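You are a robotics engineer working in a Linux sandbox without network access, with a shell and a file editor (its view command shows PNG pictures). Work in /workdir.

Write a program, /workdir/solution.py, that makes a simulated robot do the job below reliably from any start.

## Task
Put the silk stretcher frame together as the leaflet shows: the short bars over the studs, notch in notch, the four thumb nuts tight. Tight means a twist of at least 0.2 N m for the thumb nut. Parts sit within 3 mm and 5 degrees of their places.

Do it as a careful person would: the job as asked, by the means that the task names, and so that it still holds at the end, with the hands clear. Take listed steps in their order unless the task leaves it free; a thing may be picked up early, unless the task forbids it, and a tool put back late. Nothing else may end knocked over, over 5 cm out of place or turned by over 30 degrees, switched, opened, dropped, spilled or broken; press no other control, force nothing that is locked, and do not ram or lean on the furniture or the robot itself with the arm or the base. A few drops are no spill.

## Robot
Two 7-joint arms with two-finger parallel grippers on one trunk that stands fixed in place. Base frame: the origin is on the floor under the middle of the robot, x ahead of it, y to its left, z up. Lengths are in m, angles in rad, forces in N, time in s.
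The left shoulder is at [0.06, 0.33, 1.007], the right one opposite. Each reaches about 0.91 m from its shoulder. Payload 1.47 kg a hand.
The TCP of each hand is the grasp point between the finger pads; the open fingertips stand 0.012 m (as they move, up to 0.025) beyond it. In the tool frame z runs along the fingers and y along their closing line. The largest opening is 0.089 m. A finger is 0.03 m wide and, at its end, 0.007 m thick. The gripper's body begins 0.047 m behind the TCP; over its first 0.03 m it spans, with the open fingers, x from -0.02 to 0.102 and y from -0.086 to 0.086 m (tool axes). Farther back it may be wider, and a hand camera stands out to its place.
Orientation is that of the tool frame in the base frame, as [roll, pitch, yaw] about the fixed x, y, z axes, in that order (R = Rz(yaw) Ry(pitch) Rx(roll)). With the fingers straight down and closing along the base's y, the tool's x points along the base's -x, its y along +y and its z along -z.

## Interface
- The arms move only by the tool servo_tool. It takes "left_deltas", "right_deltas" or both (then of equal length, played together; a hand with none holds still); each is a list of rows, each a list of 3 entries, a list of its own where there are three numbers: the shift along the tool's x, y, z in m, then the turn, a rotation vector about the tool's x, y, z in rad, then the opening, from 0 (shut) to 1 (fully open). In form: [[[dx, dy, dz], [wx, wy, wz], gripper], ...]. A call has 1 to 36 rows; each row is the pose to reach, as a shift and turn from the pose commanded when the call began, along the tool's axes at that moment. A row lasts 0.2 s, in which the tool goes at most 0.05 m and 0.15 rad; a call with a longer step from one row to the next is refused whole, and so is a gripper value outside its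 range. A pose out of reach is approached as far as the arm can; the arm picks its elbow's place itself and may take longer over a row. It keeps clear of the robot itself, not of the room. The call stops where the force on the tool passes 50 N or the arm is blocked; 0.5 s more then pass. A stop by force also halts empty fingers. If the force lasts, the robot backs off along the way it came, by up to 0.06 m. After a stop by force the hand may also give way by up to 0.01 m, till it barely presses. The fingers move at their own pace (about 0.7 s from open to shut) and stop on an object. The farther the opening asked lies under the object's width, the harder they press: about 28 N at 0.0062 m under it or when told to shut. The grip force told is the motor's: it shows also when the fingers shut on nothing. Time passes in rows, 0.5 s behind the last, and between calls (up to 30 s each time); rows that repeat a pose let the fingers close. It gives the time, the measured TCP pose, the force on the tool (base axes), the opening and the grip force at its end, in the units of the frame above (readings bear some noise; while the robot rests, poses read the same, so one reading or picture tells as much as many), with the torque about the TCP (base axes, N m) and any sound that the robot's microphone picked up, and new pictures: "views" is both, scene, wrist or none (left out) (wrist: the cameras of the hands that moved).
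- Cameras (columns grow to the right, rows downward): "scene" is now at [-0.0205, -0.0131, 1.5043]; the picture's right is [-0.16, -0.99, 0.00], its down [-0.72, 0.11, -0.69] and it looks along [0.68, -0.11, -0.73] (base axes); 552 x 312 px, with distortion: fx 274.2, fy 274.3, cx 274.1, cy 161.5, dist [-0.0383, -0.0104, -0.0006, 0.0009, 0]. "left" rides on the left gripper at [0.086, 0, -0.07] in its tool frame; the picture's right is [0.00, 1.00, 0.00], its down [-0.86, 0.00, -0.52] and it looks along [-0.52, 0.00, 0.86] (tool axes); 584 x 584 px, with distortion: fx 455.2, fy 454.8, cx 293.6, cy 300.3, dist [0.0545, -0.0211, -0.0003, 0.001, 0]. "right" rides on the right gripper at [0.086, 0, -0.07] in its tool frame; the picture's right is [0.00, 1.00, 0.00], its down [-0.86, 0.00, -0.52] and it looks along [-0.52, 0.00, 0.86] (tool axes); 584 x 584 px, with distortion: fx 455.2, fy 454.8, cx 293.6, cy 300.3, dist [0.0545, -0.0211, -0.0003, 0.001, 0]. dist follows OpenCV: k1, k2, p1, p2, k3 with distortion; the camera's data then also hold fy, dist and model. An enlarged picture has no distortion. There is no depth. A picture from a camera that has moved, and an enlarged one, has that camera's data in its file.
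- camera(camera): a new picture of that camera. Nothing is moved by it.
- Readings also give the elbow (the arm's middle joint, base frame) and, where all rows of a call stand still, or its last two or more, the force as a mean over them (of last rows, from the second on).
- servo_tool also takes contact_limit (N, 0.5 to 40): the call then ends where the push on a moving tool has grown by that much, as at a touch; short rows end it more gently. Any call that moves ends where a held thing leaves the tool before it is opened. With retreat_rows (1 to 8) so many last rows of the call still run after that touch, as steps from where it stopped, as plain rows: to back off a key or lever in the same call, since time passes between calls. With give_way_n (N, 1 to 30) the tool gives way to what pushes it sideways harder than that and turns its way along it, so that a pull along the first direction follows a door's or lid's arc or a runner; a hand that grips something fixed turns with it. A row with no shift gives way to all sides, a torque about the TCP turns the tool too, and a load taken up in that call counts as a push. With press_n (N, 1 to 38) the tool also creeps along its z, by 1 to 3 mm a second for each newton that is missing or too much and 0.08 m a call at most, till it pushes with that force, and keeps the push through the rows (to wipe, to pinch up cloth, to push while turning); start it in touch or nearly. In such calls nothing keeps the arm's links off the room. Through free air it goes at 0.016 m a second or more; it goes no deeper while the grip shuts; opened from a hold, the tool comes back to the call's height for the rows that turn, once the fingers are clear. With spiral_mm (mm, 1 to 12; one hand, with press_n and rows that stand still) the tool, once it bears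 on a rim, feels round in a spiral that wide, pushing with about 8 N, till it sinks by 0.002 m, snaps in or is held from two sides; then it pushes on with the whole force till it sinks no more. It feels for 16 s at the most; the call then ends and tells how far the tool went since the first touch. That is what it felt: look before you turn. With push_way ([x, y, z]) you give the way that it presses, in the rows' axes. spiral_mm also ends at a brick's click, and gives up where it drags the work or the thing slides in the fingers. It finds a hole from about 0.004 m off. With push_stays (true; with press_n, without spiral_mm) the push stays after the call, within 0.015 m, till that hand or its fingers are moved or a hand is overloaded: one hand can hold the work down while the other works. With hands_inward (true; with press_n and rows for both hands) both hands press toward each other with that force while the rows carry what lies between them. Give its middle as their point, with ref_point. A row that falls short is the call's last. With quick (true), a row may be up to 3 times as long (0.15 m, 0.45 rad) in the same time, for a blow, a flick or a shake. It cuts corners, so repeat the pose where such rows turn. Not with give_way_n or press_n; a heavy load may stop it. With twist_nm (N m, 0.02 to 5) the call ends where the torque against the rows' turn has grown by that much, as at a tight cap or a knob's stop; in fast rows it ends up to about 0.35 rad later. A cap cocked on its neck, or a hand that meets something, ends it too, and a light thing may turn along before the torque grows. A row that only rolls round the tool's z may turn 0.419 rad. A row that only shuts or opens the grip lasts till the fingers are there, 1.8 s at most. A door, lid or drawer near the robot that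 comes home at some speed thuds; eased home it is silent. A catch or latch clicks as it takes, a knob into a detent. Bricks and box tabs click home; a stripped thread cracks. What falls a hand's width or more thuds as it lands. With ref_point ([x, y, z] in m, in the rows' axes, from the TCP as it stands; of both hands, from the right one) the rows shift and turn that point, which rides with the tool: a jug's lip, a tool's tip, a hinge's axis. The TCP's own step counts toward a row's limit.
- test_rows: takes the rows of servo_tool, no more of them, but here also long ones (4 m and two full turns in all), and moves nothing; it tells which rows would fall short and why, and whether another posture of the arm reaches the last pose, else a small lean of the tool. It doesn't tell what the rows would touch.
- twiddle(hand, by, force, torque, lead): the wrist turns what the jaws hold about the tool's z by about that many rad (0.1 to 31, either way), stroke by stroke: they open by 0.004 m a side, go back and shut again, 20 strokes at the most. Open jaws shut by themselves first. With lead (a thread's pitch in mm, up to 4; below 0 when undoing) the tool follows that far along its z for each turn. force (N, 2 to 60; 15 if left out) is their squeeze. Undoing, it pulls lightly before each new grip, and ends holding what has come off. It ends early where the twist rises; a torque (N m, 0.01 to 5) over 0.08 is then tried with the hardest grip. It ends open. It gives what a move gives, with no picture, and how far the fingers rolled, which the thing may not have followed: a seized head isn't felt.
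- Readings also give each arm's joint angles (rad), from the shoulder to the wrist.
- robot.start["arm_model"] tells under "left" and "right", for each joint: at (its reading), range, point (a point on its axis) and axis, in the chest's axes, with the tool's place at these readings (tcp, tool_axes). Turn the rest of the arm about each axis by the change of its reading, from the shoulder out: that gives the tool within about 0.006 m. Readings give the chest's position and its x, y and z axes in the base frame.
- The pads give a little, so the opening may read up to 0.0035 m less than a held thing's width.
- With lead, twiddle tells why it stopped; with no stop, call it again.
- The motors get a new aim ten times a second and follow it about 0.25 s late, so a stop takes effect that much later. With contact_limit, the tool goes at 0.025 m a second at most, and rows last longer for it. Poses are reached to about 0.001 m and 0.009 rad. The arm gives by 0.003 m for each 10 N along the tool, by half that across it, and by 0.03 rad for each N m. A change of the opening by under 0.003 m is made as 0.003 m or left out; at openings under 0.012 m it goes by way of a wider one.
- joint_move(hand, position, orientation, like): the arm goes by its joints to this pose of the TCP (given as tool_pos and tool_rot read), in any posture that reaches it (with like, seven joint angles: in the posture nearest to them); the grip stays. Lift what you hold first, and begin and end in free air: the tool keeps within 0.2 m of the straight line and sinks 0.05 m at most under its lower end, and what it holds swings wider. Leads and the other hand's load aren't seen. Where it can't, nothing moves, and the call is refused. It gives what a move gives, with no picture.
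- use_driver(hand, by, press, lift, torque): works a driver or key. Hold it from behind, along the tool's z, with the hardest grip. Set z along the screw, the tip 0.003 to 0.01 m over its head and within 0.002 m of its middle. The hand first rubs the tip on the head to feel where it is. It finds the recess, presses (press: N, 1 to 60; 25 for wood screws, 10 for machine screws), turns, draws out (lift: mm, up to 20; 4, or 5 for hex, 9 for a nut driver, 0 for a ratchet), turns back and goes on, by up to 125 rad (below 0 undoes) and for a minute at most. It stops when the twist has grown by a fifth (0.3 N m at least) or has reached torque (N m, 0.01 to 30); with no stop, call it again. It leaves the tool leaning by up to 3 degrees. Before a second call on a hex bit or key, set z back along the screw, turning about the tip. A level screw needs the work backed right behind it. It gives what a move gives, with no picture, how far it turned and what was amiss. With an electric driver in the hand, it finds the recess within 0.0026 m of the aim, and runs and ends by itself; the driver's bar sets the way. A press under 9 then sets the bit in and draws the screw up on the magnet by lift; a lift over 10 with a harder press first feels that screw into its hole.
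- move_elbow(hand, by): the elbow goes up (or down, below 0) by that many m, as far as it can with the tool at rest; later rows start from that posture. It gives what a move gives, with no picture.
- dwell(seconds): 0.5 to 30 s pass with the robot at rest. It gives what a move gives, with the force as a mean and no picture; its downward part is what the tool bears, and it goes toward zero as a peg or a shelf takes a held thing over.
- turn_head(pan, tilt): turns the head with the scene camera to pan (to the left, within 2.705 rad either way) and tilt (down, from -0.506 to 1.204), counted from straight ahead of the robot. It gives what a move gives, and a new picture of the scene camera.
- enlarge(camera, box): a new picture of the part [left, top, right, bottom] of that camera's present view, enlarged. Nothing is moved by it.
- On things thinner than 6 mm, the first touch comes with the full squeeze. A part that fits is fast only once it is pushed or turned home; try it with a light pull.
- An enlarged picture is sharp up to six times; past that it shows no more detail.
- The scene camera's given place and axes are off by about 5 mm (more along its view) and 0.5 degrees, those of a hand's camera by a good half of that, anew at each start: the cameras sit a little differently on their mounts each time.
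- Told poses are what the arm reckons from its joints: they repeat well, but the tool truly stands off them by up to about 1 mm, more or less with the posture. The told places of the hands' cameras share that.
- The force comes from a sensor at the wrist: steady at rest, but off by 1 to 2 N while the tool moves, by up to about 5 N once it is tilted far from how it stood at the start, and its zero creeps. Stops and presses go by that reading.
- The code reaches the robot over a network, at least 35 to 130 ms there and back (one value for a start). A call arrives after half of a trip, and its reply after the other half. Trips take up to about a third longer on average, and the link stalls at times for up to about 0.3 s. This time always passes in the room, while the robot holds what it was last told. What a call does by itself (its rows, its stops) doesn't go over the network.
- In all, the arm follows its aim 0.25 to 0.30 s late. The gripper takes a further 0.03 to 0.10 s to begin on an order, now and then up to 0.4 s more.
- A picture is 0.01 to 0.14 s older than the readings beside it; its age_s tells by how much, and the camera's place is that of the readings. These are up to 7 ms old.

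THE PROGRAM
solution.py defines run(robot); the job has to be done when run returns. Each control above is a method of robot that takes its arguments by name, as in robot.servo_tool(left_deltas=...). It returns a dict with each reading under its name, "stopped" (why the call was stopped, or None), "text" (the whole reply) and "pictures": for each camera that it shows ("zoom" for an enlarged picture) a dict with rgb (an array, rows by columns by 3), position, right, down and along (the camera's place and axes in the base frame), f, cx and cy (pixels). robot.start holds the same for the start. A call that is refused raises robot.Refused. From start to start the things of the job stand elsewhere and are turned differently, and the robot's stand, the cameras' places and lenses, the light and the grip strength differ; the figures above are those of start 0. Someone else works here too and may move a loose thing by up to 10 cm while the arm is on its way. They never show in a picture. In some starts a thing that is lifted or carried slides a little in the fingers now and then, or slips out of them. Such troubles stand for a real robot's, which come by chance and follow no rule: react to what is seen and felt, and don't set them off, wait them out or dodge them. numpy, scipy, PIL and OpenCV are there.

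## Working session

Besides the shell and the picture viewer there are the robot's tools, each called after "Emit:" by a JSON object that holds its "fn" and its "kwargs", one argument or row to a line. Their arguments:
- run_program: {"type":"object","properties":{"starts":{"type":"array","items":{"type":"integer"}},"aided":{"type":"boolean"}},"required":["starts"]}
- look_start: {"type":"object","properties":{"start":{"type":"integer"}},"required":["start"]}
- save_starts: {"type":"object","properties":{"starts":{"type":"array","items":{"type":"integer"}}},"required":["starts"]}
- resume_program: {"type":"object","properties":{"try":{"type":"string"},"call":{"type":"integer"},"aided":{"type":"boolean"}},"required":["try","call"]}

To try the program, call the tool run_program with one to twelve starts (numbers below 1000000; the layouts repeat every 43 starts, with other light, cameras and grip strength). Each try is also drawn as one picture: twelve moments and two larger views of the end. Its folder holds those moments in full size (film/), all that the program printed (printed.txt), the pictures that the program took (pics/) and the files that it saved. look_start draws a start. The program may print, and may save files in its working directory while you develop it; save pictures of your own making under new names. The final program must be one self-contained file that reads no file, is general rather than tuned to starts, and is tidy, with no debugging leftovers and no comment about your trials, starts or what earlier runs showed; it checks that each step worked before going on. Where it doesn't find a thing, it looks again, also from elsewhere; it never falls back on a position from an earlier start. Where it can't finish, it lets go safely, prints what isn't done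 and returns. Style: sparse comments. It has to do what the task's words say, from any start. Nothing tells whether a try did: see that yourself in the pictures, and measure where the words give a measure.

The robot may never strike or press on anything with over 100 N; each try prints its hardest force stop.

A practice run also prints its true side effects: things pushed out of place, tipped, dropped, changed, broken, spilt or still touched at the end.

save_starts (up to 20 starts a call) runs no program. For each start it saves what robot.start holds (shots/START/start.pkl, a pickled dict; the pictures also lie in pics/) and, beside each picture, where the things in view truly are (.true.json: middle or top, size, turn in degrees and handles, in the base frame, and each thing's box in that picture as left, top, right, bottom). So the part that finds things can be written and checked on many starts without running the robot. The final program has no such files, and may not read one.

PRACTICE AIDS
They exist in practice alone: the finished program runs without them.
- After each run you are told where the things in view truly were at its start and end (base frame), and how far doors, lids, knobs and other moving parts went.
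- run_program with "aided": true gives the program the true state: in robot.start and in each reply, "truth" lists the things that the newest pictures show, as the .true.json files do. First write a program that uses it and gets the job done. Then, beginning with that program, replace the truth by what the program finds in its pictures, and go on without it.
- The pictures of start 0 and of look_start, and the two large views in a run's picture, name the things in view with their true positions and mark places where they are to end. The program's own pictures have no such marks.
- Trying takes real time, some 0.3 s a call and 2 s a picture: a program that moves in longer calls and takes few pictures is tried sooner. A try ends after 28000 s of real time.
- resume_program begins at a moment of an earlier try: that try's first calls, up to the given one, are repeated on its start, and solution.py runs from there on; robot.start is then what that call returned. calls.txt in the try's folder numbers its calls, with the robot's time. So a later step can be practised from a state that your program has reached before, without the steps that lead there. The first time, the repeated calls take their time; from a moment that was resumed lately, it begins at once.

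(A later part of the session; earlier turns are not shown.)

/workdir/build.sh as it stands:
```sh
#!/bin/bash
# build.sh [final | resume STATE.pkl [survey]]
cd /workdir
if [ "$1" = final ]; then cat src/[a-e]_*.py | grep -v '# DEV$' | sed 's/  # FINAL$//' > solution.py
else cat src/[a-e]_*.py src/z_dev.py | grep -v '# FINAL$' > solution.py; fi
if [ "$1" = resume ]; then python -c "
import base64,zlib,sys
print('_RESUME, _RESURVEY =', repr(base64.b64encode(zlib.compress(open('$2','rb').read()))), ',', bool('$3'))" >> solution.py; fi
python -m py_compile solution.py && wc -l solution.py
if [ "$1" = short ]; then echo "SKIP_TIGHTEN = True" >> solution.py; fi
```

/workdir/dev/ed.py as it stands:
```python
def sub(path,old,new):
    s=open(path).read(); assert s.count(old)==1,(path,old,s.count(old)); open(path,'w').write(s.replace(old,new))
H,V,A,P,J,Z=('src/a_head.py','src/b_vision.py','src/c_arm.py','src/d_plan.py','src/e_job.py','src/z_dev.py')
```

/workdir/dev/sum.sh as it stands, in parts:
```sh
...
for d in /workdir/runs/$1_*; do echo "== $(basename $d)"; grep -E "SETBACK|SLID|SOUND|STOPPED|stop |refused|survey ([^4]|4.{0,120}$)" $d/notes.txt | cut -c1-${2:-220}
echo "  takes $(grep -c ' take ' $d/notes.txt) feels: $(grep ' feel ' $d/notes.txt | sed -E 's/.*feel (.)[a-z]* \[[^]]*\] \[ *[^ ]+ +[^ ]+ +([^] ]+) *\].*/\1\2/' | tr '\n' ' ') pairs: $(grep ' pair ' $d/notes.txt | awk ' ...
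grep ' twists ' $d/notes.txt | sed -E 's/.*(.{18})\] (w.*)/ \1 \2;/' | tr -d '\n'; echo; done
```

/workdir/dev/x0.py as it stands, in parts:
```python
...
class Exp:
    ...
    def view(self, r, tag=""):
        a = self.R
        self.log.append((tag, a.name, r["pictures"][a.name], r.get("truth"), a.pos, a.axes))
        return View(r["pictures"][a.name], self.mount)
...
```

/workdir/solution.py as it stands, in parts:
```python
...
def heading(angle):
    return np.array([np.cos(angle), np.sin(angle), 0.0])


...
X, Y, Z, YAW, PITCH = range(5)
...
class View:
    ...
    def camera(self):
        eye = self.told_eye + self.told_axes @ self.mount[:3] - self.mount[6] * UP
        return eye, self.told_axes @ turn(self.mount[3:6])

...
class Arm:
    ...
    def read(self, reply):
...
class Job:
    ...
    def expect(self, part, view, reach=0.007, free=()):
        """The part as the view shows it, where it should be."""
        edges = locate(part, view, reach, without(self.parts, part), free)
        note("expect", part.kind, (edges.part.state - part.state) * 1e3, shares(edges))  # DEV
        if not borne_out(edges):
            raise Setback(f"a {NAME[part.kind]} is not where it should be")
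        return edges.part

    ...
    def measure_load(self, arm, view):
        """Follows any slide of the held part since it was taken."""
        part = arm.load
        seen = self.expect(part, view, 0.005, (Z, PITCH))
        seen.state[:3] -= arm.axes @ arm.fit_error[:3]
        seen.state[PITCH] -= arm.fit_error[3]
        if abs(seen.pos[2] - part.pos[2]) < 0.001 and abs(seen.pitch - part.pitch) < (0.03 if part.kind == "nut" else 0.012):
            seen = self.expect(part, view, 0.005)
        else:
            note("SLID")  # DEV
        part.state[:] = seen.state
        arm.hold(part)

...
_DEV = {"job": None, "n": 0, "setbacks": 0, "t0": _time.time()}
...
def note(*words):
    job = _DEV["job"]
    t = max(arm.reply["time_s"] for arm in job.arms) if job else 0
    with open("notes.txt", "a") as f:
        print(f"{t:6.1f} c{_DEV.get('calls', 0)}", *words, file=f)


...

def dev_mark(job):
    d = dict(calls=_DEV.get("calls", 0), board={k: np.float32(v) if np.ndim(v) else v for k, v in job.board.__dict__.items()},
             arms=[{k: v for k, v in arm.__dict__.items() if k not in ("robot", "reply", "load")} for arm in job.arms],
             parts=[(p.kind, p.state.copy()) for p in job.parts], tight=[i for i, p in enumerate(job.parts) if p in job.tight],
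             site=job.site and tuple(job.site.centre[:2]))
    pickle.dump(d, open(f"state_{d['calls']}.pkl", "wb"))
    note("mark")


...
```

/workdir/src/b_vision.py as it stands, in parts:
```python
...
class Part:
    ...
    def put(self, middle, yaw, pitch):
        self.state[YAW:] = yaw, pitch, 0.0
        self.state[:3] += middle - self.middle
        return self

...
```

```bash
cd /workdir && python - <<'EOF'
exec(open('dev/ed.py').read())
sub(J,'''        seen = self.expect(part, view, 0.005, (Z, PITCH))
        seen.state[:3] -= arm.axes @ arm.fit_error[:3]
        seen.state[PITCH] -= arm.fit_error[3]
        if abs(seen.pos[2] - part.pos[2]) < 0.001 and abs(seen.pitch - part.pitch) < (0.03 if part.kind == "nut" else 0.012):
            seen = self.expect(part, view, 0.005)
        else:
            note("SLID")  # DEV
''','''        seen = self.expect(part, view, 0.006, (Z, PITCH))
        seen.state[:3] -= arm.axes @ arm.fit_error[:3]
        seen.state[PITCH] -= arm.fit_error[3]
        shift, swing = seen.middle - part.middle, abs(seen.pitch - part.pitch)
        if part.kind == "nut":
            # A nut is too small to tell its distance, so its slide is taken to go straight down.
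            ray, ahead = seen.middle - view.camera()[0], heading(arm.yaw)
            seen.put(seen.middle - ray * (shift @ ahead) / (ray @ ahead), part.yaw, seen.pitch if swing > 0.06 else part.pitch)
        elif abs(shift[2]) < 0.001 and swing < 0.012:
            seen = self.expect(part, view, 0.005)
        if abs(seen.pos[2] - part.pos[2]) > 0.001 or abs(seen.pitch - part.pitch) > 0.01:  # DEV
            note("SLID", (seen.state - part.state) * 1e3)  # DEV
''')
sub(Z,'''def dev_mark(job):
''','''def dev_mark(job):
    _DEV.pop("truth", None)
''')
EOF
./build.sh short && echo 'FAULTS = {"long": 1, "short": 2, "nut": 3}' >> solution.py
```

```text
1802 solution.py
```

Emit:
{"fn": "run_program", "kwargs": {
  "starts": [1,3,4,6,7,8,9,11],
  "aided": true
}}

```text
start 1: the program ran to its end; ended at 958 s after 396 calls; force stops 0; side effects: none; picture: runs/024_start1/film.png
truly, at the start (base frame, m): long frame bar middle [0.686, -0.105, 0.914], turned -95.0 degrees; long frame bar middle [0.613, -0.085, 0.914], turned -87.0 degrees; short frame bar middle [0.617, 0.207, 0.909], turned 108.0 degrees; short frame bar middle [0.644, -0.324, 0.909], turned 2.0 degrees; thumb nut middle [0.5, 0.174, 0.907], turned -137.0 degrees; thumb nut middle [0.542, -0.384, 0.907], turned 165.0 degrees; thumb nut middle [0.517, 0.035, 0.907], turned 10.0 degrees; thumb nut middle [0.539, -0.043, 0.907], turned -19.0 degrees
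truly, at the end (base frame, m): long frame bar middle [0.495, -0.069, 0.914], turned -90.0 degrees; long frame bar middle [0.625, -0.07, 0.914], turned -90.0 degrees; short frame bar middle [0.617, 0.207, 0.909], turned 108.0 degrees; short frame bar middle [0.544, -0.346, 0.914], turned -13.0 degrees; thumb nut middle [0.5, 0.174, 0.907], turned -137.0 degrees; thumb nut middle [0.548, -0.386, 0.907], turned -175.0 degrees; thumb nut middle [0.551, 0.24, 0.907], turned 8.0 degrees; thumb nut middle [0.53, -0.27, 0.907], turned -57.0 degrees
Setback: injected drop of a nut 2.
Setback: injected drop of a long 0.
Setback: the short bar slipped out of the fingers.
Setback: injected drop of a short 1.
Setback: not all parts are to be seen.
Setback: not all parts are to be seen.
Setback: not all parts are to be seen.
Setback: not all parts are to be seen.
Setback: not all parts are to be seen.
Setback: not all parts are to be seen.
Not done. Left are short bars to seat: 2, thumb nuts to put on: 4, thumb nuts to tighten: 4.

start 3: the program ran to its end; ended at 727 s after 388 calls; force stops 0; side effects: none; picture: runs/024_start3/film.png
truly, at the start (base frame, m): long frame bar middle [0.658, -0.218, 0.914], turned -85.0 degrees; long frame bar middle [0.587, -0.176, 0.914], turned -89.0 degrees; short frame bar middle [0.517, 0.118, 0.909], turned -75.0 degrees; short frame bar middle [0.641, -0.452, 0.909], turned 22.0 degrees; thumb nut middle [0.493, -0.106, 0.907], turned -16.0 degrees; thumb nut middle [0.496, -0.232, 0.907], turned 80.0 degrees; thumb nut middle [0.667, 0.002, 0.907], turned 70.0 degrees; thumb nut middle [0.485, -0.331, 0.907], turned 133.0 degrees
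truly, at the end (base frame, m): long frame bar middle [0.634, -0.002, 0.914], turned -90.0 degrees; long frame bar middle [0.504, -0.003, 0.914], turned -90.0 degrees; short frame bar middle [0.569, 0.112, 0.909], turned 0.0 degrees; short frame bar middle [0.569, -0.117, 0.909], turned 0.0 degrees; thumb nut middle [0.634, 0.113, 0.931], turned 6.0 degrees; thumb nut middle [0.504, -0.118, 0.931], turned 8.0 degrees; thumb nut middle [0.504, 0.112, 0.931], turned 154.0 degrees; thumb nut middle [0.634, -0.117, 0.931], turned 62.0 degrees
Setback: the thumb nut slipped out of the fingers.
Setback: injected drop of a nut 2.
Setback: a thumb nut is not where it should be.
Setback: the thumb nut slipped out of the fingers.
Setback: the short bar slipped out of the fingers.
Setback: injected drop of a nut 1.
Setback: the thumb nut slipped out of the fingers.
Setback: the thumb nut slipped out of the fingers.
Not done. Left are thumb nuts to tighten: 4.

start 4: the program ran to its end; ended at 705 s after 245 calls; force stops 0; side effects: frame rail a on the floor; picture: runs/024_start4/film.png
truly, at the start (base frame, m): long frame bar middle [0.515, -0.18, 0.914], turned -90.0 degrees; long frame bar middle [0.408, -0.193, 0.914], turned 111.0 degrees; short frame bar middle [0.545, 0.132, 0.909], turned 88.0 degrees; short frame bar middle [0.479, -0.434, 0.909], turned 24.0 degrees; thumb nut middle [0.421, 0.081, 0.907], turned 9.0 degrees; thumb nut middle [0.321, -0.475, 0.907], turned -37.0 degrees; thumb nut middle [0.559, -0.071, 0.907], turned 1.0 degrees; thumb nut middle [0.316, -0.419, 0.907], turned -73.0 degrees; frame leaflet middle [0.699, -0.25, 1.02], turned -90.0 degrees
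truly, at the end (base frame, m): long frame bar middle [0.719, -0.64, 0.014], turned 103.0 degrees; long frame bar middle [0.408, -0.193, 0.914], turned 111.0 degrees; short frame bar middle [0.545, 0.132, 0.909], turned 88.0 degrees; short frame bar middle [0.479, -0.434, 0.909], turned 24.0 degrees; thumb nut middle [0.421, 0.081, 0.907], turned 9.0 degrees; thumb nut middle [0.321, -0.475, 0.907], turned -37.0 degrees; thumb nut middle [0.559, -0.071, 0.907], turned 1.0 degrees; thumb nut middle [0.316, -0.419, 0.907], turned -73.0 degrees
Setback: injected drop of a long 0.
Setback: not all parts are to be seen.
Setback: not all parts are to be seen.
Setback: not all parts are to be seen.
Setback: not all parts are to be seen.
Setback: not all parts are to be seen.
Setback: not all parts are to be seen.
Not done. Left are short bars to seat: 2, thumb nuts to put on: 4, thumb nuts to tighten: 4.

start 6: the program ran to its end; ended at 508 s after 222 calls; force stops 0; side effects: none; picture: runs/024_start6/film.png
truly, at the start (base frame, m): long frame bar middle [0.544, 0.014, 0.914], turned 87.0 degrees; long frame bar middle [0.466, -0.018, 0.914], turned -92.0 degrees; short frame bar middle [0.396, 0.18, 0.909], turned -92.0 degrees; short frame bar middle [0.467, -0.288, 0.909], turned -14.0 degrees; thumb nut middle [0.389, -0.016, 0.907], turned 67.0 degrees; thumb nut middle [0.38, -0.211, 0.907], turned 178.0 degrees; thumb nut middle [0.516, -0.206, 0.907], turned -5.0 degrees; thumb nut middle [0.354, -0.137, 0.907], turned -21.0 degrees; frame leaflet middle [0.699, -0.1, 1.02], turned -90.0 degrees
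truly, at the end (base frame, m): long frame bar middle [0.546, 0.016, 0.914], turned 87.0 degrees; long frame bar middle [0.309, -0.163, 0.914], turned -113.0 degrees; short frame bar middle [0.433, -0.175, 0.912], turned 11.0 degrees; short frame bar middle [0.467, -0.288, 0.909], turned -14.0 degrees; thumb nut middle [0.389, -0.016, 0.907], turned 67.0 degrees; thumb nut middle [0.379, -0.211, 0.907], turned 177.0 degrees; thumb nut middle [0.516, -0.207, 0.907], turned -3.0 degrees; thumb nut middle [0.363, -0.139, 0.907], turned -23.0 degrees
Setback: the fingers met something beside a short bar.
Setback: injected drop of a short 1.
Setback: a short bar is not where it should be.
Setback: injected drop of a long 0.
Setback: a long bar is not where it should be.
Setback: a long bar is not where it should be.
Setback: a long bar is not where it should be.
Setback: a long bar is not where it should be.
Setback: a long bar is not where it should be.
Setback: a long bar is not where it should be.
Not done. Left are short bars to seat: 2, thumb nuts to put on: 4, thumb nuts to tighten: 4.

start 7: the program ran to its end; ended at 975 s after 469 calls; force stops 0; side effects: none; picture: runs/024_start7/film.png
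truly, at the start (base frame, m): long frame bar middle [0.475, 0.079, 0.914], turned 83.0 degrees; long frame bar middle [0.552, 0.025, 0.914], turned -90.0 degrees; short frame bar middle [0.567, 0.371, 0.909], turned -133.0 degrees; short frame bar middle [0.551, -0.254, 0.909], turned 0.0 degrees; thumb nut middle [0.635, 0.071, 0.907], turned -62.0 degrees; thumb nut middle [0.576, -0.162, 0.907], turned 126.0 degrees; thumb nut middle [0.627, 0.188, 0.907], turned -49.0 degrees; thumb nut middle [0.566, -0.32, 0.907], turned -40.0 degrees
truly, at the end (base frame, m): long frame bar middle [0.435, 0.001, 0.914], turned 90.0 degrees; long frame bar middle [0.566, 0.002, 0.914], turned -90.0 degrees; short frame bar middle [0.501, 0.116, 0.909], turned 180.0 degrees; short frame bar middle [0.5, -0.114, 0.909], turned 0.0 degrees; thumb nut middle [0.436, 0.116, 0.931], turned -48.0 degrees; thumb nut middle [0.566, 0.117, 0.931], turned 18.0 degrees; thumb nut middle [0.565, -0.113, 0.931], turned -10.0 degrees; thumb nut middle [0.435, -0.114, 0.931], turned -95.0 degrees
Setback: the fingers did not close on the thumb nut.
Setback: injected drop of a long 0.
Setback: injected drop of a short 1.
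Setback: injected drop of a short 0.
Setback: not all parts are to be seen.
Setback: injected drop of a nut 2.
Setback: injected drop of a nut 1.
Not done. Left are thumb nuts to tighten: 4.

start 8: the program ran to its end; ended at 347 s after 145 calls; force stops 0; side effects: none; picture: runs/024_start8/film.png
truly, at the start (base frame, m): long frame bar middle [0.564, -0.176, 0.914], turned -97.0 degrees; long frame bar middle [0.464, -0.206, 0.914], turned -83.0 degrees; short frame bar middle [0.525, 0.08, 0.909], turned -139.0 degrees; short frame bar middle [0.535, -0.437, 0.909], turned -4.0 degrees; thumb nut middle [0.404, -0.014, 0.907], turned 152.0 degrees; thumb nut middle [0.387, -0.253, 0.907], turned -26.0 degrees; thumb nut middle [0.537, 0.191, 0.907], turned 136.0 degrees; thumb nut middle [0.365, -0.432, 0.907], turned 113.0 degrees; frame leaflet middle [0.749, -0.25, 1.02], turned -90.0 degrees
truly, at the end (base frame, m): long frame bar middle [0.525, -0.458, 0.931], turned 157.0 degrees; long frame bar middle [0.464, -0.206, 0.914], turned -83.0 degrees; short frame bar middle [0.525, 0.08, 0.909], turned -139.0 degrees; short frame bar middle [0.536, -0.438, 0.909], turned -4.0 degrees; thumb nut middle [0.404, -0.014, 0.907], turned 152.0 degrees; thumb nut middle [0.524, -0.001, 0.907], turned -10.0 degrees; thumb nut middle [0.537, 0.191, 0.907], turned 136.0 degrees; thumb nut middle [0.365, -0.432, 0.907], turned 113.0 degrees
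Setback: injected drop of a long 0.
Setback: a long bar is not where it should be.
Setback: a long bar is not where it should be.
Setback: a long bar is not where it should be.
Setback: a long bar is not where it should be.
Setback: a long bar is not where it should be.
Setback: a long bar is not where it should be.
Not done. Left are short bars to seat: 2, thumb nuts to put on: 4, thumb nuts to tighten: 4.

start 9: the program ran to its end; ended at 458 s after 252 calls; force stops 0; side effects: none; picture: runs/024_start9/film.png
truly, at the start (base frame, m): long frame bar middle [0.513, -0.107, 0.914], turned -87.0 degrees; long frame bar middle [0.331, -0.112, 0.914], turned 91.0 degrees; short frame bar middle [0.425, 0.104, 0.909], turned 6.0 degrees; short frame bar middle [0.484, -0.361, 0.909], turned 172.0 degrees; thumb nut middle [0.454, -0.156, 0.907], turned 157.0 degrees; thumb nut middle [0.455, -0.42, 0.907], turned 82.0 degrees; thumb nut middle [0.407, -0.034, 0.907], turned -139.0 degrees; thumb nut middle [0.456, -0.293, 0.907], turned -98.0 degrees; frame leaflet middle [0.699, -0.2, 1.02], turned -90.0 degrees
truly, at the end (base frame, m): long frame bar middle [0.485, 0.149, 0.914], turned -90.0 degrees; long frame bar middle [0.355, 0.151, 0.914], turned 90.0 degrees; short frame bar middle [0.42, 0.265, 0.909], turned -1.0 degrees; short frame bar middle [0.42, 0.035, 0.909], turned 179.0 degrees; thumb nut middle [0.484, 0.264, 0.931], turned 108.0 degrees; thumb nut middle [0.485, 0.034, 0.931], turned 53.0 degrees; thumb nut middle [0.355, 0.266, 0.931], turned 167.0 degrees; thumb nut middle [0.355, 0.036, 0.931], turned -134.0 degrees
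Setback: injected drop of a short 1.
Setback: injected drop of a short 0.
Not done. Left are thumb nuts to tighten: 4.

start 11: the program ran to its end; ended at 847 s after 446 calls; force stops 0; side effects: none; picture: runs/024_start11/film.png
truly, at the start (base frame, m): long frame bar middle [0.624, -0.19, 0.914], turned -97.0 degrees; long frame bar middle [0.544, -0.196, 0.914], turned -90.0 degrees; short frame bar middle [0.616, 0.142, 0.909], turned -114.0 degrees; short frame bar middle [0.456, -0.334, 0.909], turned -81.0 degrees; thumb nut middle [0.468, 0.048, 0.907], turned 47.0 degrees; thumb nut middle [0.455, -0.147, 0.907], turned 85.0 degrees; thumb nut middle [0.532, 0.021, 0.907], turned 8.0 degrees; thumb nut middle [0.546, -0.417, 0.907], turned -142.0 degrees
truly, at the end (base frame, m): long frame bar middle [0.574, -0.169, 0.914], turned -90.0 degrees; long frame bar middle [0.444, -0.171, 0.914], turned -90.0 degrees; short frame bar middle [0.509, -0.055, 0.909], turned -179.0 degrees; short frame bar middle [0.509, -0.285, 0.909], turned -179.0 degrees; thumb nut middle [0.573, -0.054, 0.931], turned -55.0 degrees; thumb nut middle [0.444, -0.286, 0.931], turned -56.0 degrees; thumb nut middle [0.444, -0.056, 0.931], turned -93.0 degrees; thumb nut middle [0.574, -0.284, 0.931], turned 153.0 degrees
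Setback: injected drop of a nut 2.
Setback: injected drop of a nut 1.
Setback: injected drop of a short 1.
Setback: injected drop of a nut 0.
Setback: injected drop of a long 0.
Setback: a long bar is not where it should be.
Setback: injected drop of a short 0.
Not done. Left are thumb nuts to tighten: 4.
```

```bash
cd /workdir && for s in 8 6; do echo == $s; sed -n '/FAULT/,$p' runs/024_start$s/notes.txt | grep -v mark | head -n $([ $s = 8 ] && echo 18 || echo 52) | cut -c1-330; done; echo == 4; grep -B12 -A8 FAULT runs/024_start4/notes.txt | cut -c1-250
```

```text
== 8
 105.4 c54 FAULT long [ 526.46 -445.18   49.08 2894.28    4.      0.  ]
 108.2 c56 SETBACK injected drop of a long 0
 117.4 c61 pic v020
 119.7 c63 pic v021
 134.4 c67 pic v022
 136.8 c69 pic v023
 136.8 c69 survey 4 7 l[466, -204, 0, -1457, 0, 0] s[524, 80, 0, 718, 0, 0] n[526, 0, 0, 3667, 0, 0] n[406, -12, 0, 2, 0, 0] n[366, -430, 0, -87, 0, 0] n[537, 192, 0, 111, 0, 0] l[447, -196, 39, -1418, 79, 159]
 136.8 c69 truth l[525, -458, 31]y157t17 l[464, -206, 14]y-83t0 s[525, 80, 9]y-139t0 s[536, -438, 9]y-4t0 t[404, -14, 7]y152t0 t[524, -1, 7]y-10t0 t[537, 191, 7]y136t0 t[365, -432, 7]y113t0
 136.8 c69 take right long [ 446.64 -196.12   39.3 ] -> [ 540. -195.    0.] cost 0.8 shift 0 lean 0.0 space 1.000
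 154.3 c72 pic v024
 154.3 c72 expect long [ 12.52   3.26  -7.98 -28.66 -37.99   0.  ] 0.85/0.00/0.25/-/0.05/-
 154.3 c72 SETBACK a long bar is not where it should be
 159.2 c76 pic v025
 161.5 c78 pic v026
 170.8 c81 pic v027
 173.2 c83 pic v028
 173.2 c83 survey 4 7 l[466, -204, 0, -1457, 0, 0] s[524, 80, 0, 718, 0, 0] n[526, 1, 0, 3667, 0, 0] n[406, -12, 0, 2, 0, 0] n[366, -430, 0, -87, 0, 0] n[537, 192, 0, 111, 0, 0] l[446, -196, 40, -1417, 80, 164]
 173.2 c83 truth l[525, -458, 31]y157t17 l[464, -206, 14]y-83t0 s[525, 80, 9]y-139t0 s[536, -438, 9]y-4t0 t[404, -14, 7]y152t0 t[524, -1, 7]y-10t0 t[537, 191, 7]y136t0 t[365, -432, 7]y113t0
== 6
 121.5 c57 FAULT short [ 479.19 -122.63   48.6  2216.05   -2.      0.  ]
 124.3 c59 SETBACK injected drop of a short 1
 131.2 c63 pic v022
 133.7 c65 pic v023
 143.2 c68 pic v024
 145.6 c70 pic v025
 145.6 c70 survey 4 7 s[468, -287, 0, -248, 0, 0] l[465, -17, 0, 1535, 0, 0] l[543, 15, 0, 1516, 0, 0] n[355, -138, 0, -190, 0, 0] n[380, -211, 0, -533, 0, 0] n[390, -16, 0, -147, 0, 0] n[517, -206, 0, 64, 0, 0]
 145.6 c70 truth l[544, 14, 14]y87t0 l[466, -18, 14]y-92t0 s[495, -122, 23]y-53t11 s[467, -288, 9]y-14t0 t[389, -16, 7]y67t0 t[380, -211, 7]y178t0 t[516, -206, 7]y-5t0 t[354, -137, 7]y-21t0
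 157.6 c72 pic v026
 160.0 c74 pic v027
 172.1 c78 pic v028
 179.5 c81 pic v029
 179.5 c81 twisted left [0.42 0.02 0.2 ] [ 1.63 -0.01 -0.92  1.67 -0.01  1.47 -2.29]
 183.4 c83 untwisted left [0.33 0.22 0.22] [ 0.47 -0.61 -0.06  2.15 -0.03  1.6  -2.46]
 185.3 c85 pic v030
 197.3 c89 pic v031
 197.3 c89 survey 10 8 s[468, -287, 0, -248, 0, 0] l[465, -17, 0, 1535, 0, 0] l[543, 15, 0, 1516, 0, 0] n[355, -138, 0, -190, 0, 0] n[380, -211, 0, -533, 0, 0] n[390, -16, 0, -147, 0, 0] n[517, -206, 0, 64, 0, 0] s[495, -121, 14, -923, 126, -108]
 197.3 c89 truth l[544, 14, 14]y87t0 l[466, -18, 14]y-92t0 s[495, -122, 23]y-53t11 s[467, -288, 9]y-14t0 t[389, -16, 7]y67t0 t[380, -211, 7]y178t0 t[516, -206, 7]y-5t0 t[354, -137, 7]y-21t0
 197.3 c89 drag left short [ 495.07 -121.35   13.7 ] [0. 1. 0.]
 209.2 c92 pic v032
 209.2 c92 expect short [-2.22 -0.21  0.   -0.01  0.    0.  ] 0.96/0.92/1.00/-/1.00/0.60
 216.8 c96 dragged [  2.13  35.24 -13.73]
 223.7 c101 pic v033
 226.0 c103 pic v034
 241.2 c107 pic v035
 243.5 c109 pic v036
 243.5 c109 survey 4 8 s[468, -288, 0, -248, 0, 0] l[464, -17, 0, 1536, 0, 0] l[544, 15, 0, 1527, 0, 0] n[355, -137, 0, -190, 0, 0] n[380, -211, 0, -533, 0, 0] n[390, -17, 0, -147, 0, 0] n[516, -206, 0, 64, 0, 0] s[502, -113, 1, -1065, 103, -43]
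 243.5 c109 truth l[544, 14, 14]y87t0 l[466, -18, 14]y-92t0 l[546, 16, 14]y87t0 l[465, -17, 14]y-92t0 s[495, -122, 23]y-53t11 s[467, -288, 9]y-14t0 s[493, -106, 23]y-61t13 t[389, -16, 7]y67t0 t[380, -211, 7]y178t0 t[516, -206, 7]y-5t0 t[354, -137, 7]y-21t0
 243.5 c109 drag right short [ 501.64 -113.47    0.62] [ 0.87 -0.5   0.  ]
 250.7 c111 pic v037
 250.7 c111 expect short [0.94 0.55 0.   4.42 0.   0.  ] 0.45/0.23/-/0.00/0.95/0.00
 250.7 c111 SETBACK a short bar is not where it should be
 253.3 c113 twisted right [ 0.5  -0.11  0.12] [ 2.33 -0.82 -1.38  1.76 -0.79  1.58 -1.58]
 258.0 c115 untwisted right [ 0.33 -0.3   0.22] [ 0.38 -0.69 -0.16  2.18 -0.1   1.64 -2.45]
 259.0 c117 pic v038
 261.4 c119 pic v039
 271.0 c122 pic v040
 273.3 c124 pic v041
 273.3 c124 survey 4 8 s[468, -288, 0, -249, 0, 0] l[464, -17, 0, 1535, 0, 0] l[544, 16, 0, 1527, 0, 0] n[354, -137, 0, -190, 0, 0] n[380, -211, 0, -533, 0, 0] n[390, -17, 0, -147, 0, 0] n[516, -206, 0, 64, 0, 0] s[506, -119, 0, -1086, 0, 0]
 273.3 c124 truth l[546, 16, 14]y87t0 l[465, -17, 14]y-92t0 s[493, -106, 23]y-61t13 s[467, -288, 9]y-14t0 t[389, -16, 7]y67t0 t[380, -211, 7]y178t0 t[516, -206, 7]y-5t0 t[354, -137, 7]y-21t0
 273.3 c124 take right long [463.52 -17.04   0.  ] -> [355. 170.   0.] cost 0.6 shift -0.02 lean 0.0 space 0.013
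 286.7 c127 pic v042
 286.7 c127 expect long [ 2.24 -0.3   0.    1.7   0.    0.  ] 0.70/0.88/0.50/0.81/-/0.89
 291.5 c130 closed right long w 28.2 27.9 [ 0.2  -0.14  0.42] [ 0.28  0.23  0.44  1.89 -0.11  1.04 -0.78]
 291.5 c131 pic v043
 291.5 c131 expect long [ 0.23 -0.5   0.    0.28  0.    0.  ] 0.75/0.57/-/1.00/-/-
 295.7 c133 FAULT long [ 339.13 -168.54   48.6  4113.59   -5.      0.  ]
 298.7 c135 SETBACK injected drop of a long 0
 306.0 c139 pic v044
 308.3 c141 pic v045
 317.9 c144 pic v046
 320.3 c146 pic v047
== 4
  63.2 c31 calibrated left [  3.88  -0.09   2.78   7.26   1.27   6.08 899.8 ] 14
  63.2 c31 survey 4 8 l[408, -193, 0, -1202, 0, 0] s[546, 132, 0, 1534, 0, 0] l[515, -180, 0, 1571, 0, 0] s[479, -435, 0, 421, 0, 0] n[316, -419, 0, 25, 0, 0] n[321, -476, 0, 56, 0, 0] n[422, 81, 0, -25, 0, 0] n[559, -71, 0, -97, 0, 0]
  63.2 c31 truth l[515, -180, 14]y-90t0 l[408, -193, 14]y111t0 s[545, 132, 9]y88t0 s[479, -434, 9]y24t0 t[421, 81, 7]y9t0 t[321, -475, 7]y-37t0 t[559, -71, 7]y1t0 t[316, -419, 7]y-73t0
  63.2 c31 site [ 420. -140.    0.] front 0.290 cost 0.1
  63.2 c31 mark
  63.2 c31 mark
  63.2 c31 take right long [ 515.   -180.42   -0.  ] -> [ 485. -140.    0.] cost 0.1 shift 0 lean 0.0 space 0.063
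  76.9 c35 pic v015
  76.9 c35 expect long [-0.07  0.09  0.    0.86  0.    0.  ] 1.00/1.00/-/0.93/-/1.00
  81.8 c38 closed right long w 27.9 27.8 [-0.03 -0.1   0.01] [ 0.76  0.08 -0.46  2.07  0.05  1.   -1.29]
  81.8 c39 pic v016
  81.8 c39 expect long [0.07 0.   0.   0.11 0.   0.  ] 0.92/0.87/-/-/-/-
  87.3 c41 FAULT long [ 452.64 -469.82   50.2  3827.17    0.      0.  ]
  87.3 c42 SOUND heard: thud, thud
  90.3 c43 SETBACK injected drop of a long 0
  93.0 c45 mark
  97.7 c47 pic v017
 100.1 c49 pic v018
 115.2 c53 pic v019
 117.7 c55 pic v020
 117.7 c55 survey 4 7 l[408, -193, 0, -1202, 0, 0] s[546, 132, 0, 1533, 0, 0] s[479, -435, 0, 422, 0, 0] n[316, -420, 0, 25, 0, 0] n[321, -476, 0, 56, 0, 0] n[422, 81, 0, -25, 0, 0] n[560, -72, 0, -97, 0, 0]
```

View /workdir/runs/024_start4/film.png

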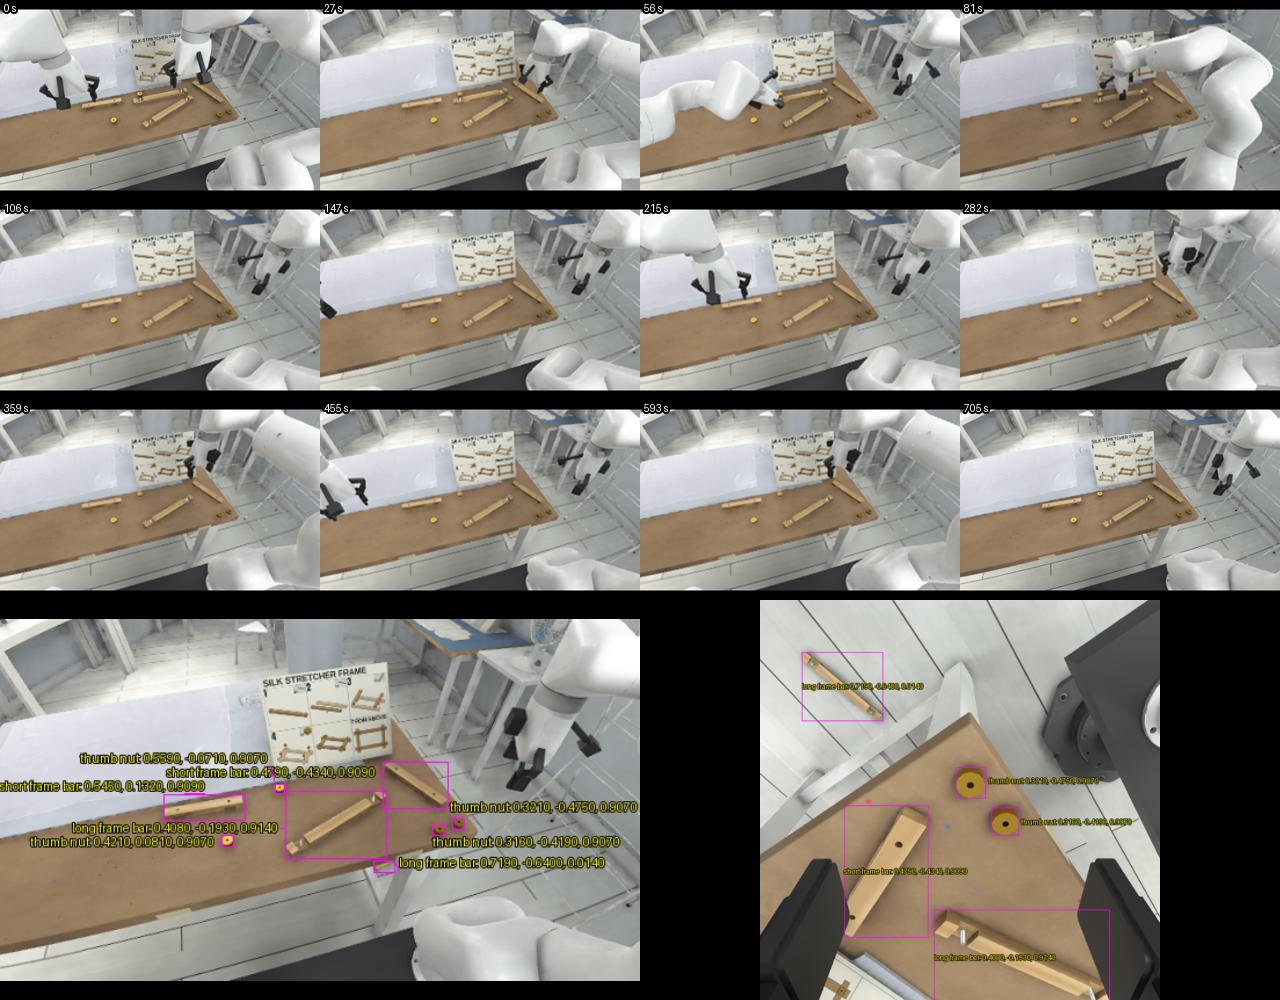

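```bash
cd /workdir && for s in 1 7 11; do echo == $s; grep -E "FAULT|SETBACK|survey|truth|drag|made out" runs/024_start$s/notes.txt | sed -E 's/ n\[[^]]*, 0, 0\]//g; s/ t\[[^]]*\]y[-0-9]*t0//g' | head -n $([ $s = 1 ] && echo 24 || echo 60) | tail -n +3 | cut -c1-260; done
```

```text
== 1
 114.5 c58 FAULT nut [ 600.17  271.32   47.2  2949.59    0.      0.  ]
 117.2 c60 SETBACK injected drop of a nut 2
 165.8 c79 made out [600.31 271.59  16.7    0.   -13.13   0.63] 0.013148415929106958 0.9739583333333334
 165.8 c79 survey 4 8 s[644, -326, 0, 25, 0, 0] l[614, -86, 0, -1521, 0, 0] l[687, -106, 0, 1480, 0, 0] s[619, 207, 0, -1256, 0, 0]
 165.8 c79 truth l[686, -105, 14]y-95t0 l[613, -85, 14]y-87t0 s[617, 207, 9]y108t0 s[644, -324, 9]y2t0
 234.0 c117 FAULT long [ 547.7  -271.39   49.59 2370.32   -6.      0.  ]
 236.8 c119 SETBACK injected drop of a long 0
 281.9 c139 made out [ 532.76 -269.84    1.51    0.     73.23 -180.7 ] 0.19482726071861406 0.8091692789968652
 281.9 c139 survey 4 8 s[644, -326, 0, 26, 0, 0] l[626, -71, 0, 4714, 0, 0] s[617, 207, 0, -1262, 0, 0] l[547, -263, 14, -830, -84, -175]
 281.9 c139 truth l[547, -259, 28]y133t12 l[625, -70, 14]y-90t0 s[617, 207, 9]y108t0 s[644, -324, 9]y2t0 t[533, -267, 9]y-57t12
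 327.8 c162 survey 4 8 s[643, -326, 0, 25, 0, 0] l[626, -71, 0, 4714, 0, 0] s[617, 206, 0, -1262, 0, 0] l[550, -85, 0, 4712, 0, 0]
 327.8 c162 truth l[547, -259, 28]y133t12 l[625, -70, 14]y-90t0 l[546, -260, 28]y133t10 l[545, -260, 75]y133t10 l[549, -84, 74]y-90t9 l[549, -84, 45]y-90t9 l[549, -84, 16]y-90t8 l[550, -84, 14]y-90t0 s[617, 207, 9]y108t0 s[644, -324, 9]y2t0 t[533, -267, 9]y-57
 369.8 c188 SETBACK the short bar slipped out of the fingers
 392.1 c199 survey 4 8 l[626, -71, 0, 4713, 0, 0] s[617, 207, 0, -1262, 0, 0] l[496, -70, 0, 4710, 0, 0] s[645, -326, 0, 18, 0, 0]
 392.1 c199 truth l[495, -69, 14]y-90t0 l[625, -70, 14]y-90t0 s[617, 207, 9]y108t0 s[644, -324, 9]y1t0
 417.1 c212 FAULT short [ 536.57 -379.9    49.4  2856.64    2.      0.  ]
 419.6 c214 SETBACK injected drop of a short 1
 442.3 c226 survey 4 7 l[626, -71, 0, 4714, 0, 0] s[617, 207, 0, -1262, 0, 0] l[496, -70, 0, 4710, 0, 0]
 442.3 c226 truth l[495, -69, 14]y-90t0 l[625, -70, 14]y-90t0 s[617, 207, 9]y108t0 s[544, -346, 14]y-13t90
 492.8 c245 survey 10 7 l[626, -71, 0, 4714, 0, 0] s[617, 207, 0, -1262, 0, 0] l[496, -70, 0, 4710, 0, 0]
 492.8 c245 truth l[495, -69, 14]y-90t0 l[625, -70, 14]y-90t0 s[617, 207, 9]y108t0 s[544, -346, 14]y-13t90
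 492.8 c245 SETBACK not all parts are to be seen
== 7
  89.2 c40 SETBACK the fingers did not close on the thumb nut
 132.6 c59 made out [ 482.21 -164.45   -0.13    0.     -8.94    1.01] 0.008996304761147563 1.0
 132.6 c59 survey 4 8 l[474, 79, 0, 1442, 0, 0] s[552, -254, 0, -5, 0, 0] s[567, 371, 0, 818, 0, 0] l[550, 25, 0, 1566, 0, 0]
 132.6 c59 truth l[475, 79, 14]y83t0 l[552, 25, 14]y-90t0 s[567, 371, 9]y-133t0 s[551, -254, 9]y0t0
 175.8 c81 FAULT long [ 587.9    52.44   48.51 3629.95   -3.      0.  ]
 178.8 c83 SETBACK injected drop of a long 0
 206.4 c96 survey 4 7 s[551, -254, 0, -5, 0, 0] s[567, 371, 0, 819, 0, 0] l[550, 25, 0, 1567, 0, 0] l[590, 55, 16, 546, 28, 4]
 206.4 c96 truth l[591, 56, 31]y-149t2 l[552, 25, 14]y-90t0 s[567, 371, 9]y-133t0 s[551, -254, 9]y0t0
 261.3 c119 survey 4 8 s[551, -254, 0, -5, 0, 0] s[566, 371, 0, 819, 0, 0] l[551, 25, 0, 1567, 0, 0] l[484, 43, 0, 1566, 0, 0]
 261.3 c119 truth l[591, 56, 31]y-149t2 l[552, 25, 14]y-90t0 l[590, 55, 78]y-149t2 l[484, 43, 77]y90t1 l[484, 43, 46]y90t1 l[485, 43, 14]y90t0 s[567, 371, 9]y-133t0 s[551, -254, 9]y0t0
 368.2 c181 FAULT short [ 500.22 -115.05   47.89 3764.94    2.      0.  ]
 371.1 c183 SETBACK injected drop of a short 1
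 400.0 c196 survey 4 8 l[565, -1, 0, 1565, 0, 0] l[434, 0, 0, 1570, 0, 0] s[502, -114, 17, 619, 3, -20] s[735, -182, 0, 1515, 0, 0]
 400.0 c196 truth l[435, 0, 14]y90t0 l[565, -1, 14]y-90t0 s[501, -114, 27]y-144t0 s[500, -115, 9]y0t0
 419.7 c204 FAULT short [ 495.42 -189.98   49.48 2681.06    3.96    0.  ]
 422.9 c206 SETBACK injected drop of a short 0
 447.8 c218 survey 4 7 l[565, -1, 0, 1565, 0, 0] l[434, 0, 0, 1570, 0, 0] s[499, -115, 0, -6, 0, 0]
 447.8 c218 truth l[435, 0, 14]y90t0 l[565, -1, 14]y-90t0 s[503, -189, 22]y149t16 s[500, -115, 9]y0t0
 496.5 c235 survey 10 7 l[565, -1, 0, 1565, 0, 0] l[434, 0, 0, 1570, 0, 0] s[499, -115, 0, -6, 0, 0]
 496.5 c235 truth l[435, 0, 14]y90t0 l[565, -1, 14]y-90t0 s[503, -189, 22]y149t16 s[500, -115, 9]y0t0
 496.5 c235 SETBACK not all parts are to be seen
 539.1 c247 survey 4 8 l[565, -1, 0, 1565, 0, 0] l[434, -1, 0, 1569, 0, 0] s[500, -115, 0, -6, 0, 0] s[501, -190, 13, -546, 98, -221]
 539.1 c247 truth l[435, 0, 14]y90t0 l[565, -1, 14]y-90t0 s[503, -189, 22]y149t16 s[500, -115, 9]y0t0
 589.0 c271 survey 4 8 l[565, 0, 0, 1565, 0, 0] l[434, -1, 0, 1570, 0, 0] s[558, -256, 0, 3146, 0, 0] s[500, -115, 0, -6, 0, 0]
 589.0 c271 truth l[435, 0, 14]y90t0 l[565, -1, 14]y-90t0 s[503, -189, 22]y148t9 s[500, -115, 9]y0t0 s[503, -189, 69]y148t9 s[558, -256, 67]y-180t7 s[558, -256, 42]y-180t7 s[558, -256, 11]y-180t7 s[558, -256, 9]y-180t0 t[482, -197, 9]y137t9
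 675.2 c316 FAULT nut [ 547.74  -89.12   46.99 2520.59   -1.      0.  ]
 678.1 c318 SETBACK injected drop of a nut 2
 714.5 c334 made out [  550.3    -53.62    12.83     0.   -1598.65  -127.45] 1.5984265952195609 1.0
 714.5 c334 survey 4 8 l[564, -1, 0, 1567, 0, 0] l[434, 1, 0, 1563, 0, 0] s[500, 116, 0, 3129, 0, 0] s[498, -114, 0, -19, 0, 0] n[550, -54, 13, -127, -1571, 0]
 714.5 c334 truth l[435, 1, 14]y90t0 l[565, -1, 14]y-90t0 s[501, 116, 9]y179t0 s[499, -115, 9]y-1t0 t[542, -53, 12]y83t90
 768.0 c361 FAULT nut [ 465.56   99.52   47.9  3502.6    -1.      0.  ]
 771.1 c363 SETBACK injected drop of a nut 1
 799.9 c378 made out [  459.99    93.42    15.65  1570.8  -1570.17    12.6 ] 1.5701672923968668 0.8694125159642401
 799.9 c378 survey 4 8 l[564, -1, 0, 1567, 0, 0] l[436, 2, 0, 1558, 0, 0] s[500, 116, 0, 3129, 0, 0] n[549, -53, 13, -127, -1571, 0] s[499, -114, 0, -19, 0, 0] n[460, 93, 13, 1583, -1571, 0]
 799.9 c378 truth l[435, 1, 14]y89t0 l[565, -1, 14]y-90t0 s[501, 116, 9]y179t0 s[499, -114, 9]y-1t0 t[463, 87, 13]y179t90 t[542, -53, 12]y83t90
 799.9 c378 drag right nut [548.8  -53.24  13.2 ] [-1.  0.  0.]
 820.5 c385 dragged [-33.59   0.66  -2.14]
 857.0 c404 made out [ 499.22 -179.18   -0.47    0.    -12.66    3.53] 0.013141631308312127 1.0
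 890.7 c424 drag left nut [459.99  93.42  13.2 ] [ 0.87 -0.5   0.  ]
 906.6 c431 dragged [ 30.84 -17.66  -2.34]
 939.3 c450 made out [498.56 180.22   0.37   0.    -0.03   3.07] 0.0030669551359137196 1.0
== 11
  90.2 c44 FAULT nut [ 548.16 -155.03   47.58 4220.59    3.      0.  ]
  92.9 c46 SETBACK injected drop of a nut 2
 131.8 c63 made out [ 548.29 -154.67   18.05    0.     -4.3    -3.15] 0.005328876862835615 1.0
 131.8 c63 survey 4 8 s[615, 141, 0, 1153, 0, 0] s[456, -334, 0, -1423, 0, 0] l[543, -196, 0, 1565, 0, 0] l[623, -191, 0, 1450, 0, 0]
 131.8 c63 truth l[624, -190, 14]y-97t0 l[544, -196, 14]y-90t0 s[616, 142, 9]y-114t0 s[456, -334, 9]y-81t0
 149.9 c71 FAULT nut [ 587.79 -117.85   47.75 2586.59   -4.      0.  ]
 152.8 c73 SETBACK injected drop of a nut 1
 189.9 c90 made out [ 588.33 -117.87    0.27    0.     -3.4    -1.39] 0.0036712847950020598 1.0
 189.9 c90 survey 4 8 s[615, 141, 0, 1153, 0, 0] s[456, -334, 0, -1423, 0, 0] l[543, -196, 0, 1565, 0, 0] l[623, -191, 0, 1450, 0, 0]
 189.9 c90 truth l[624, -190, 14]y-97t0 l[544, -196, 14]y-90t0 s[616, 142, 9]y-114t0 s[456, -334, 9]y-81t0
 213.9 c99 FAULT short [ 531.46   19.23   48.51 3276.48   -5.      0.  ]
 216.8 c101 SETBACK injected drop of a short 1
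 239.9 c112 survey 4 7 s[615, 141, 0, 1153, 0, 0] l[543, -196, 0, 1565, 0, 0] l[623, -191, 0, 1450, 0, 0] s[531, 21, 14, 133, 2, -8]
 239.9 c112 truth l[624, -190, 14]y-97t0 l[544, -196, 14]y-90t0 s[616, 142, 9]y-114t0 s[531, 21, 24]y8t0
 286.1 c135 survey 4 8 s[615, 141, 0, 1153, 0, 0] l[543, -197, 0, 1565, 0, 0] l[623, -191, 0, 1450, 0, 0] s[483, 194, 0, 1572, 0, 0]
 286.1 c135 truth l[624, -190, 14]y-97t0 l[544, -196, 14]y-90t0 s[616, 142, 9]y-114t0 s[531, 21, 24]y8t0 s[530, 21, 71]y8t0 s[483, 194, 69]y-90t0 s[484, 194, 69]y-90t0 s[483, 195, 41]y-90t0 s[484, 195, 9]y-90t0
 304.5 c144 FAULT nut [ 587.52 -248.9    47.61 2059.59    0.      0.  ]
 307.6 c146 SETBACK injected drop of a nut 0
 345.6 c163 made out [ 578.9  -246.68    0.5     0.     -8.28   -0.78] 0.008315819371468887 1.0
 345.6 c163 survey 4 8 s[615, 141, 0, 1153, 0, 0] l[543, -197, 0, 1566, 0, 0] l[624, -191, 0, 1460, 0, 0] s[483, 194, 0, 1572, 0, 0]
 345.6 c163 truth l[625, -190, 14]y-96t0 l[544, -196, 14]y-90t0 s[616, 142, 9]y-114t0 s[484, 195, 9]y-90t0
 386.5 c184 FAULT long [ 470.29   31.41   49.6  5209.71    0.      0.  ]
 389.4 c186 SETBACK injected drop of a long 0
 410.1 c197 survey 4 7 s[615, 141, 0, 1153, 0, 0] l[624, -191, 0, 1460, 0, 0] s[483, 194, 0, 1573, 0, 0] l[475, 30, 15, -1127, 101, 28]
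 410.1 c197 truth l[625, -190, 14]y-96t0 l[476, 29, 28]y-65t5 s[616, 142, 9]y-114t0 s[484, 195, 9]y-90t0 t[468, 47, 8]y46t5
 455.6 c222 survey 4 8 s[616, 141, 0, 1153, 0, 0] l[624, -191, 0, 1459, 0, 0] s[484, 194, 0, 1572, 0, 0] l[468, -149, 0, 1565, 0, 0]
 455.6 c222 truth l[625, -190, 14]y-96t0 l[476, 29, 28]y-65t5 l[475, 29, 75]y-65t5 l[468, -149, 73]y-90t0 l[468, -149, 47]y-90t1 l[469, -149, 15]y-90t0 l[469, -149, 14]y-90t0 s[616, 142, 9]y-114t0 s[484, 195, 9]y-90t0 t[468, 47, 8]y46t5
 485.2 c240 SETBACK a long bar is not where it should be
 505.7 c251 survey 4 8 s[615, 141, 0, 1153, 0, 0] l[572, -170, 0, 4715, 0, 0] s[483, 194, 0, 1572, 0, 0] l[457, -234, 0, 1571, 0, 0]
 505.7 c251 truth l[573, -169, 14]y-90t0 l[456, -233, 14]y-90t0 s[616, 142, 9]y-114t0 s[484, 195, 9]y-90t0
 561.4 c281 FAULT short [ 447.9  -101.88   49.2  3038.84    0.      0.  ]
 564.5 c283 SETBACK injected drop of a short 0
 592.5 c297 survey 4 8 l[572, -170, 0, 4714, 0, 0] s[483, 194, 0, 1572, 0, 0] l[443, -170, 0, 4721, 0, 0] s[444, -102, 20, -101, 14, 8]
 592.5 c297 truth l[573, -169, 14]y-90t0 l[443, -170, 14]y-89t0 s[445, -102, 27]y174t0 s[484, 195, 9]y-90t0
 644.2 c322 survey 4 8 l[572, -170, 0, 4715, 0, 0] s[483, 194, 0, 1572, 0, 0] l[443, -170, 0, 4721, 0, 0] s[588, 120, 0, 1576, 0, 0]
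 644.2 c322 truth l[573, -169, 14]y-90t0 l[443, -170, 14]y-89t0 s[445, -102, 27]y174t0 s[484, 195, 9]y-90t0 s[445, -102, 73]y174t0 s[588, 119, 71]y90t0 s[588, 119, 42]y90t0 s[588, 120, 9]y90t0
```

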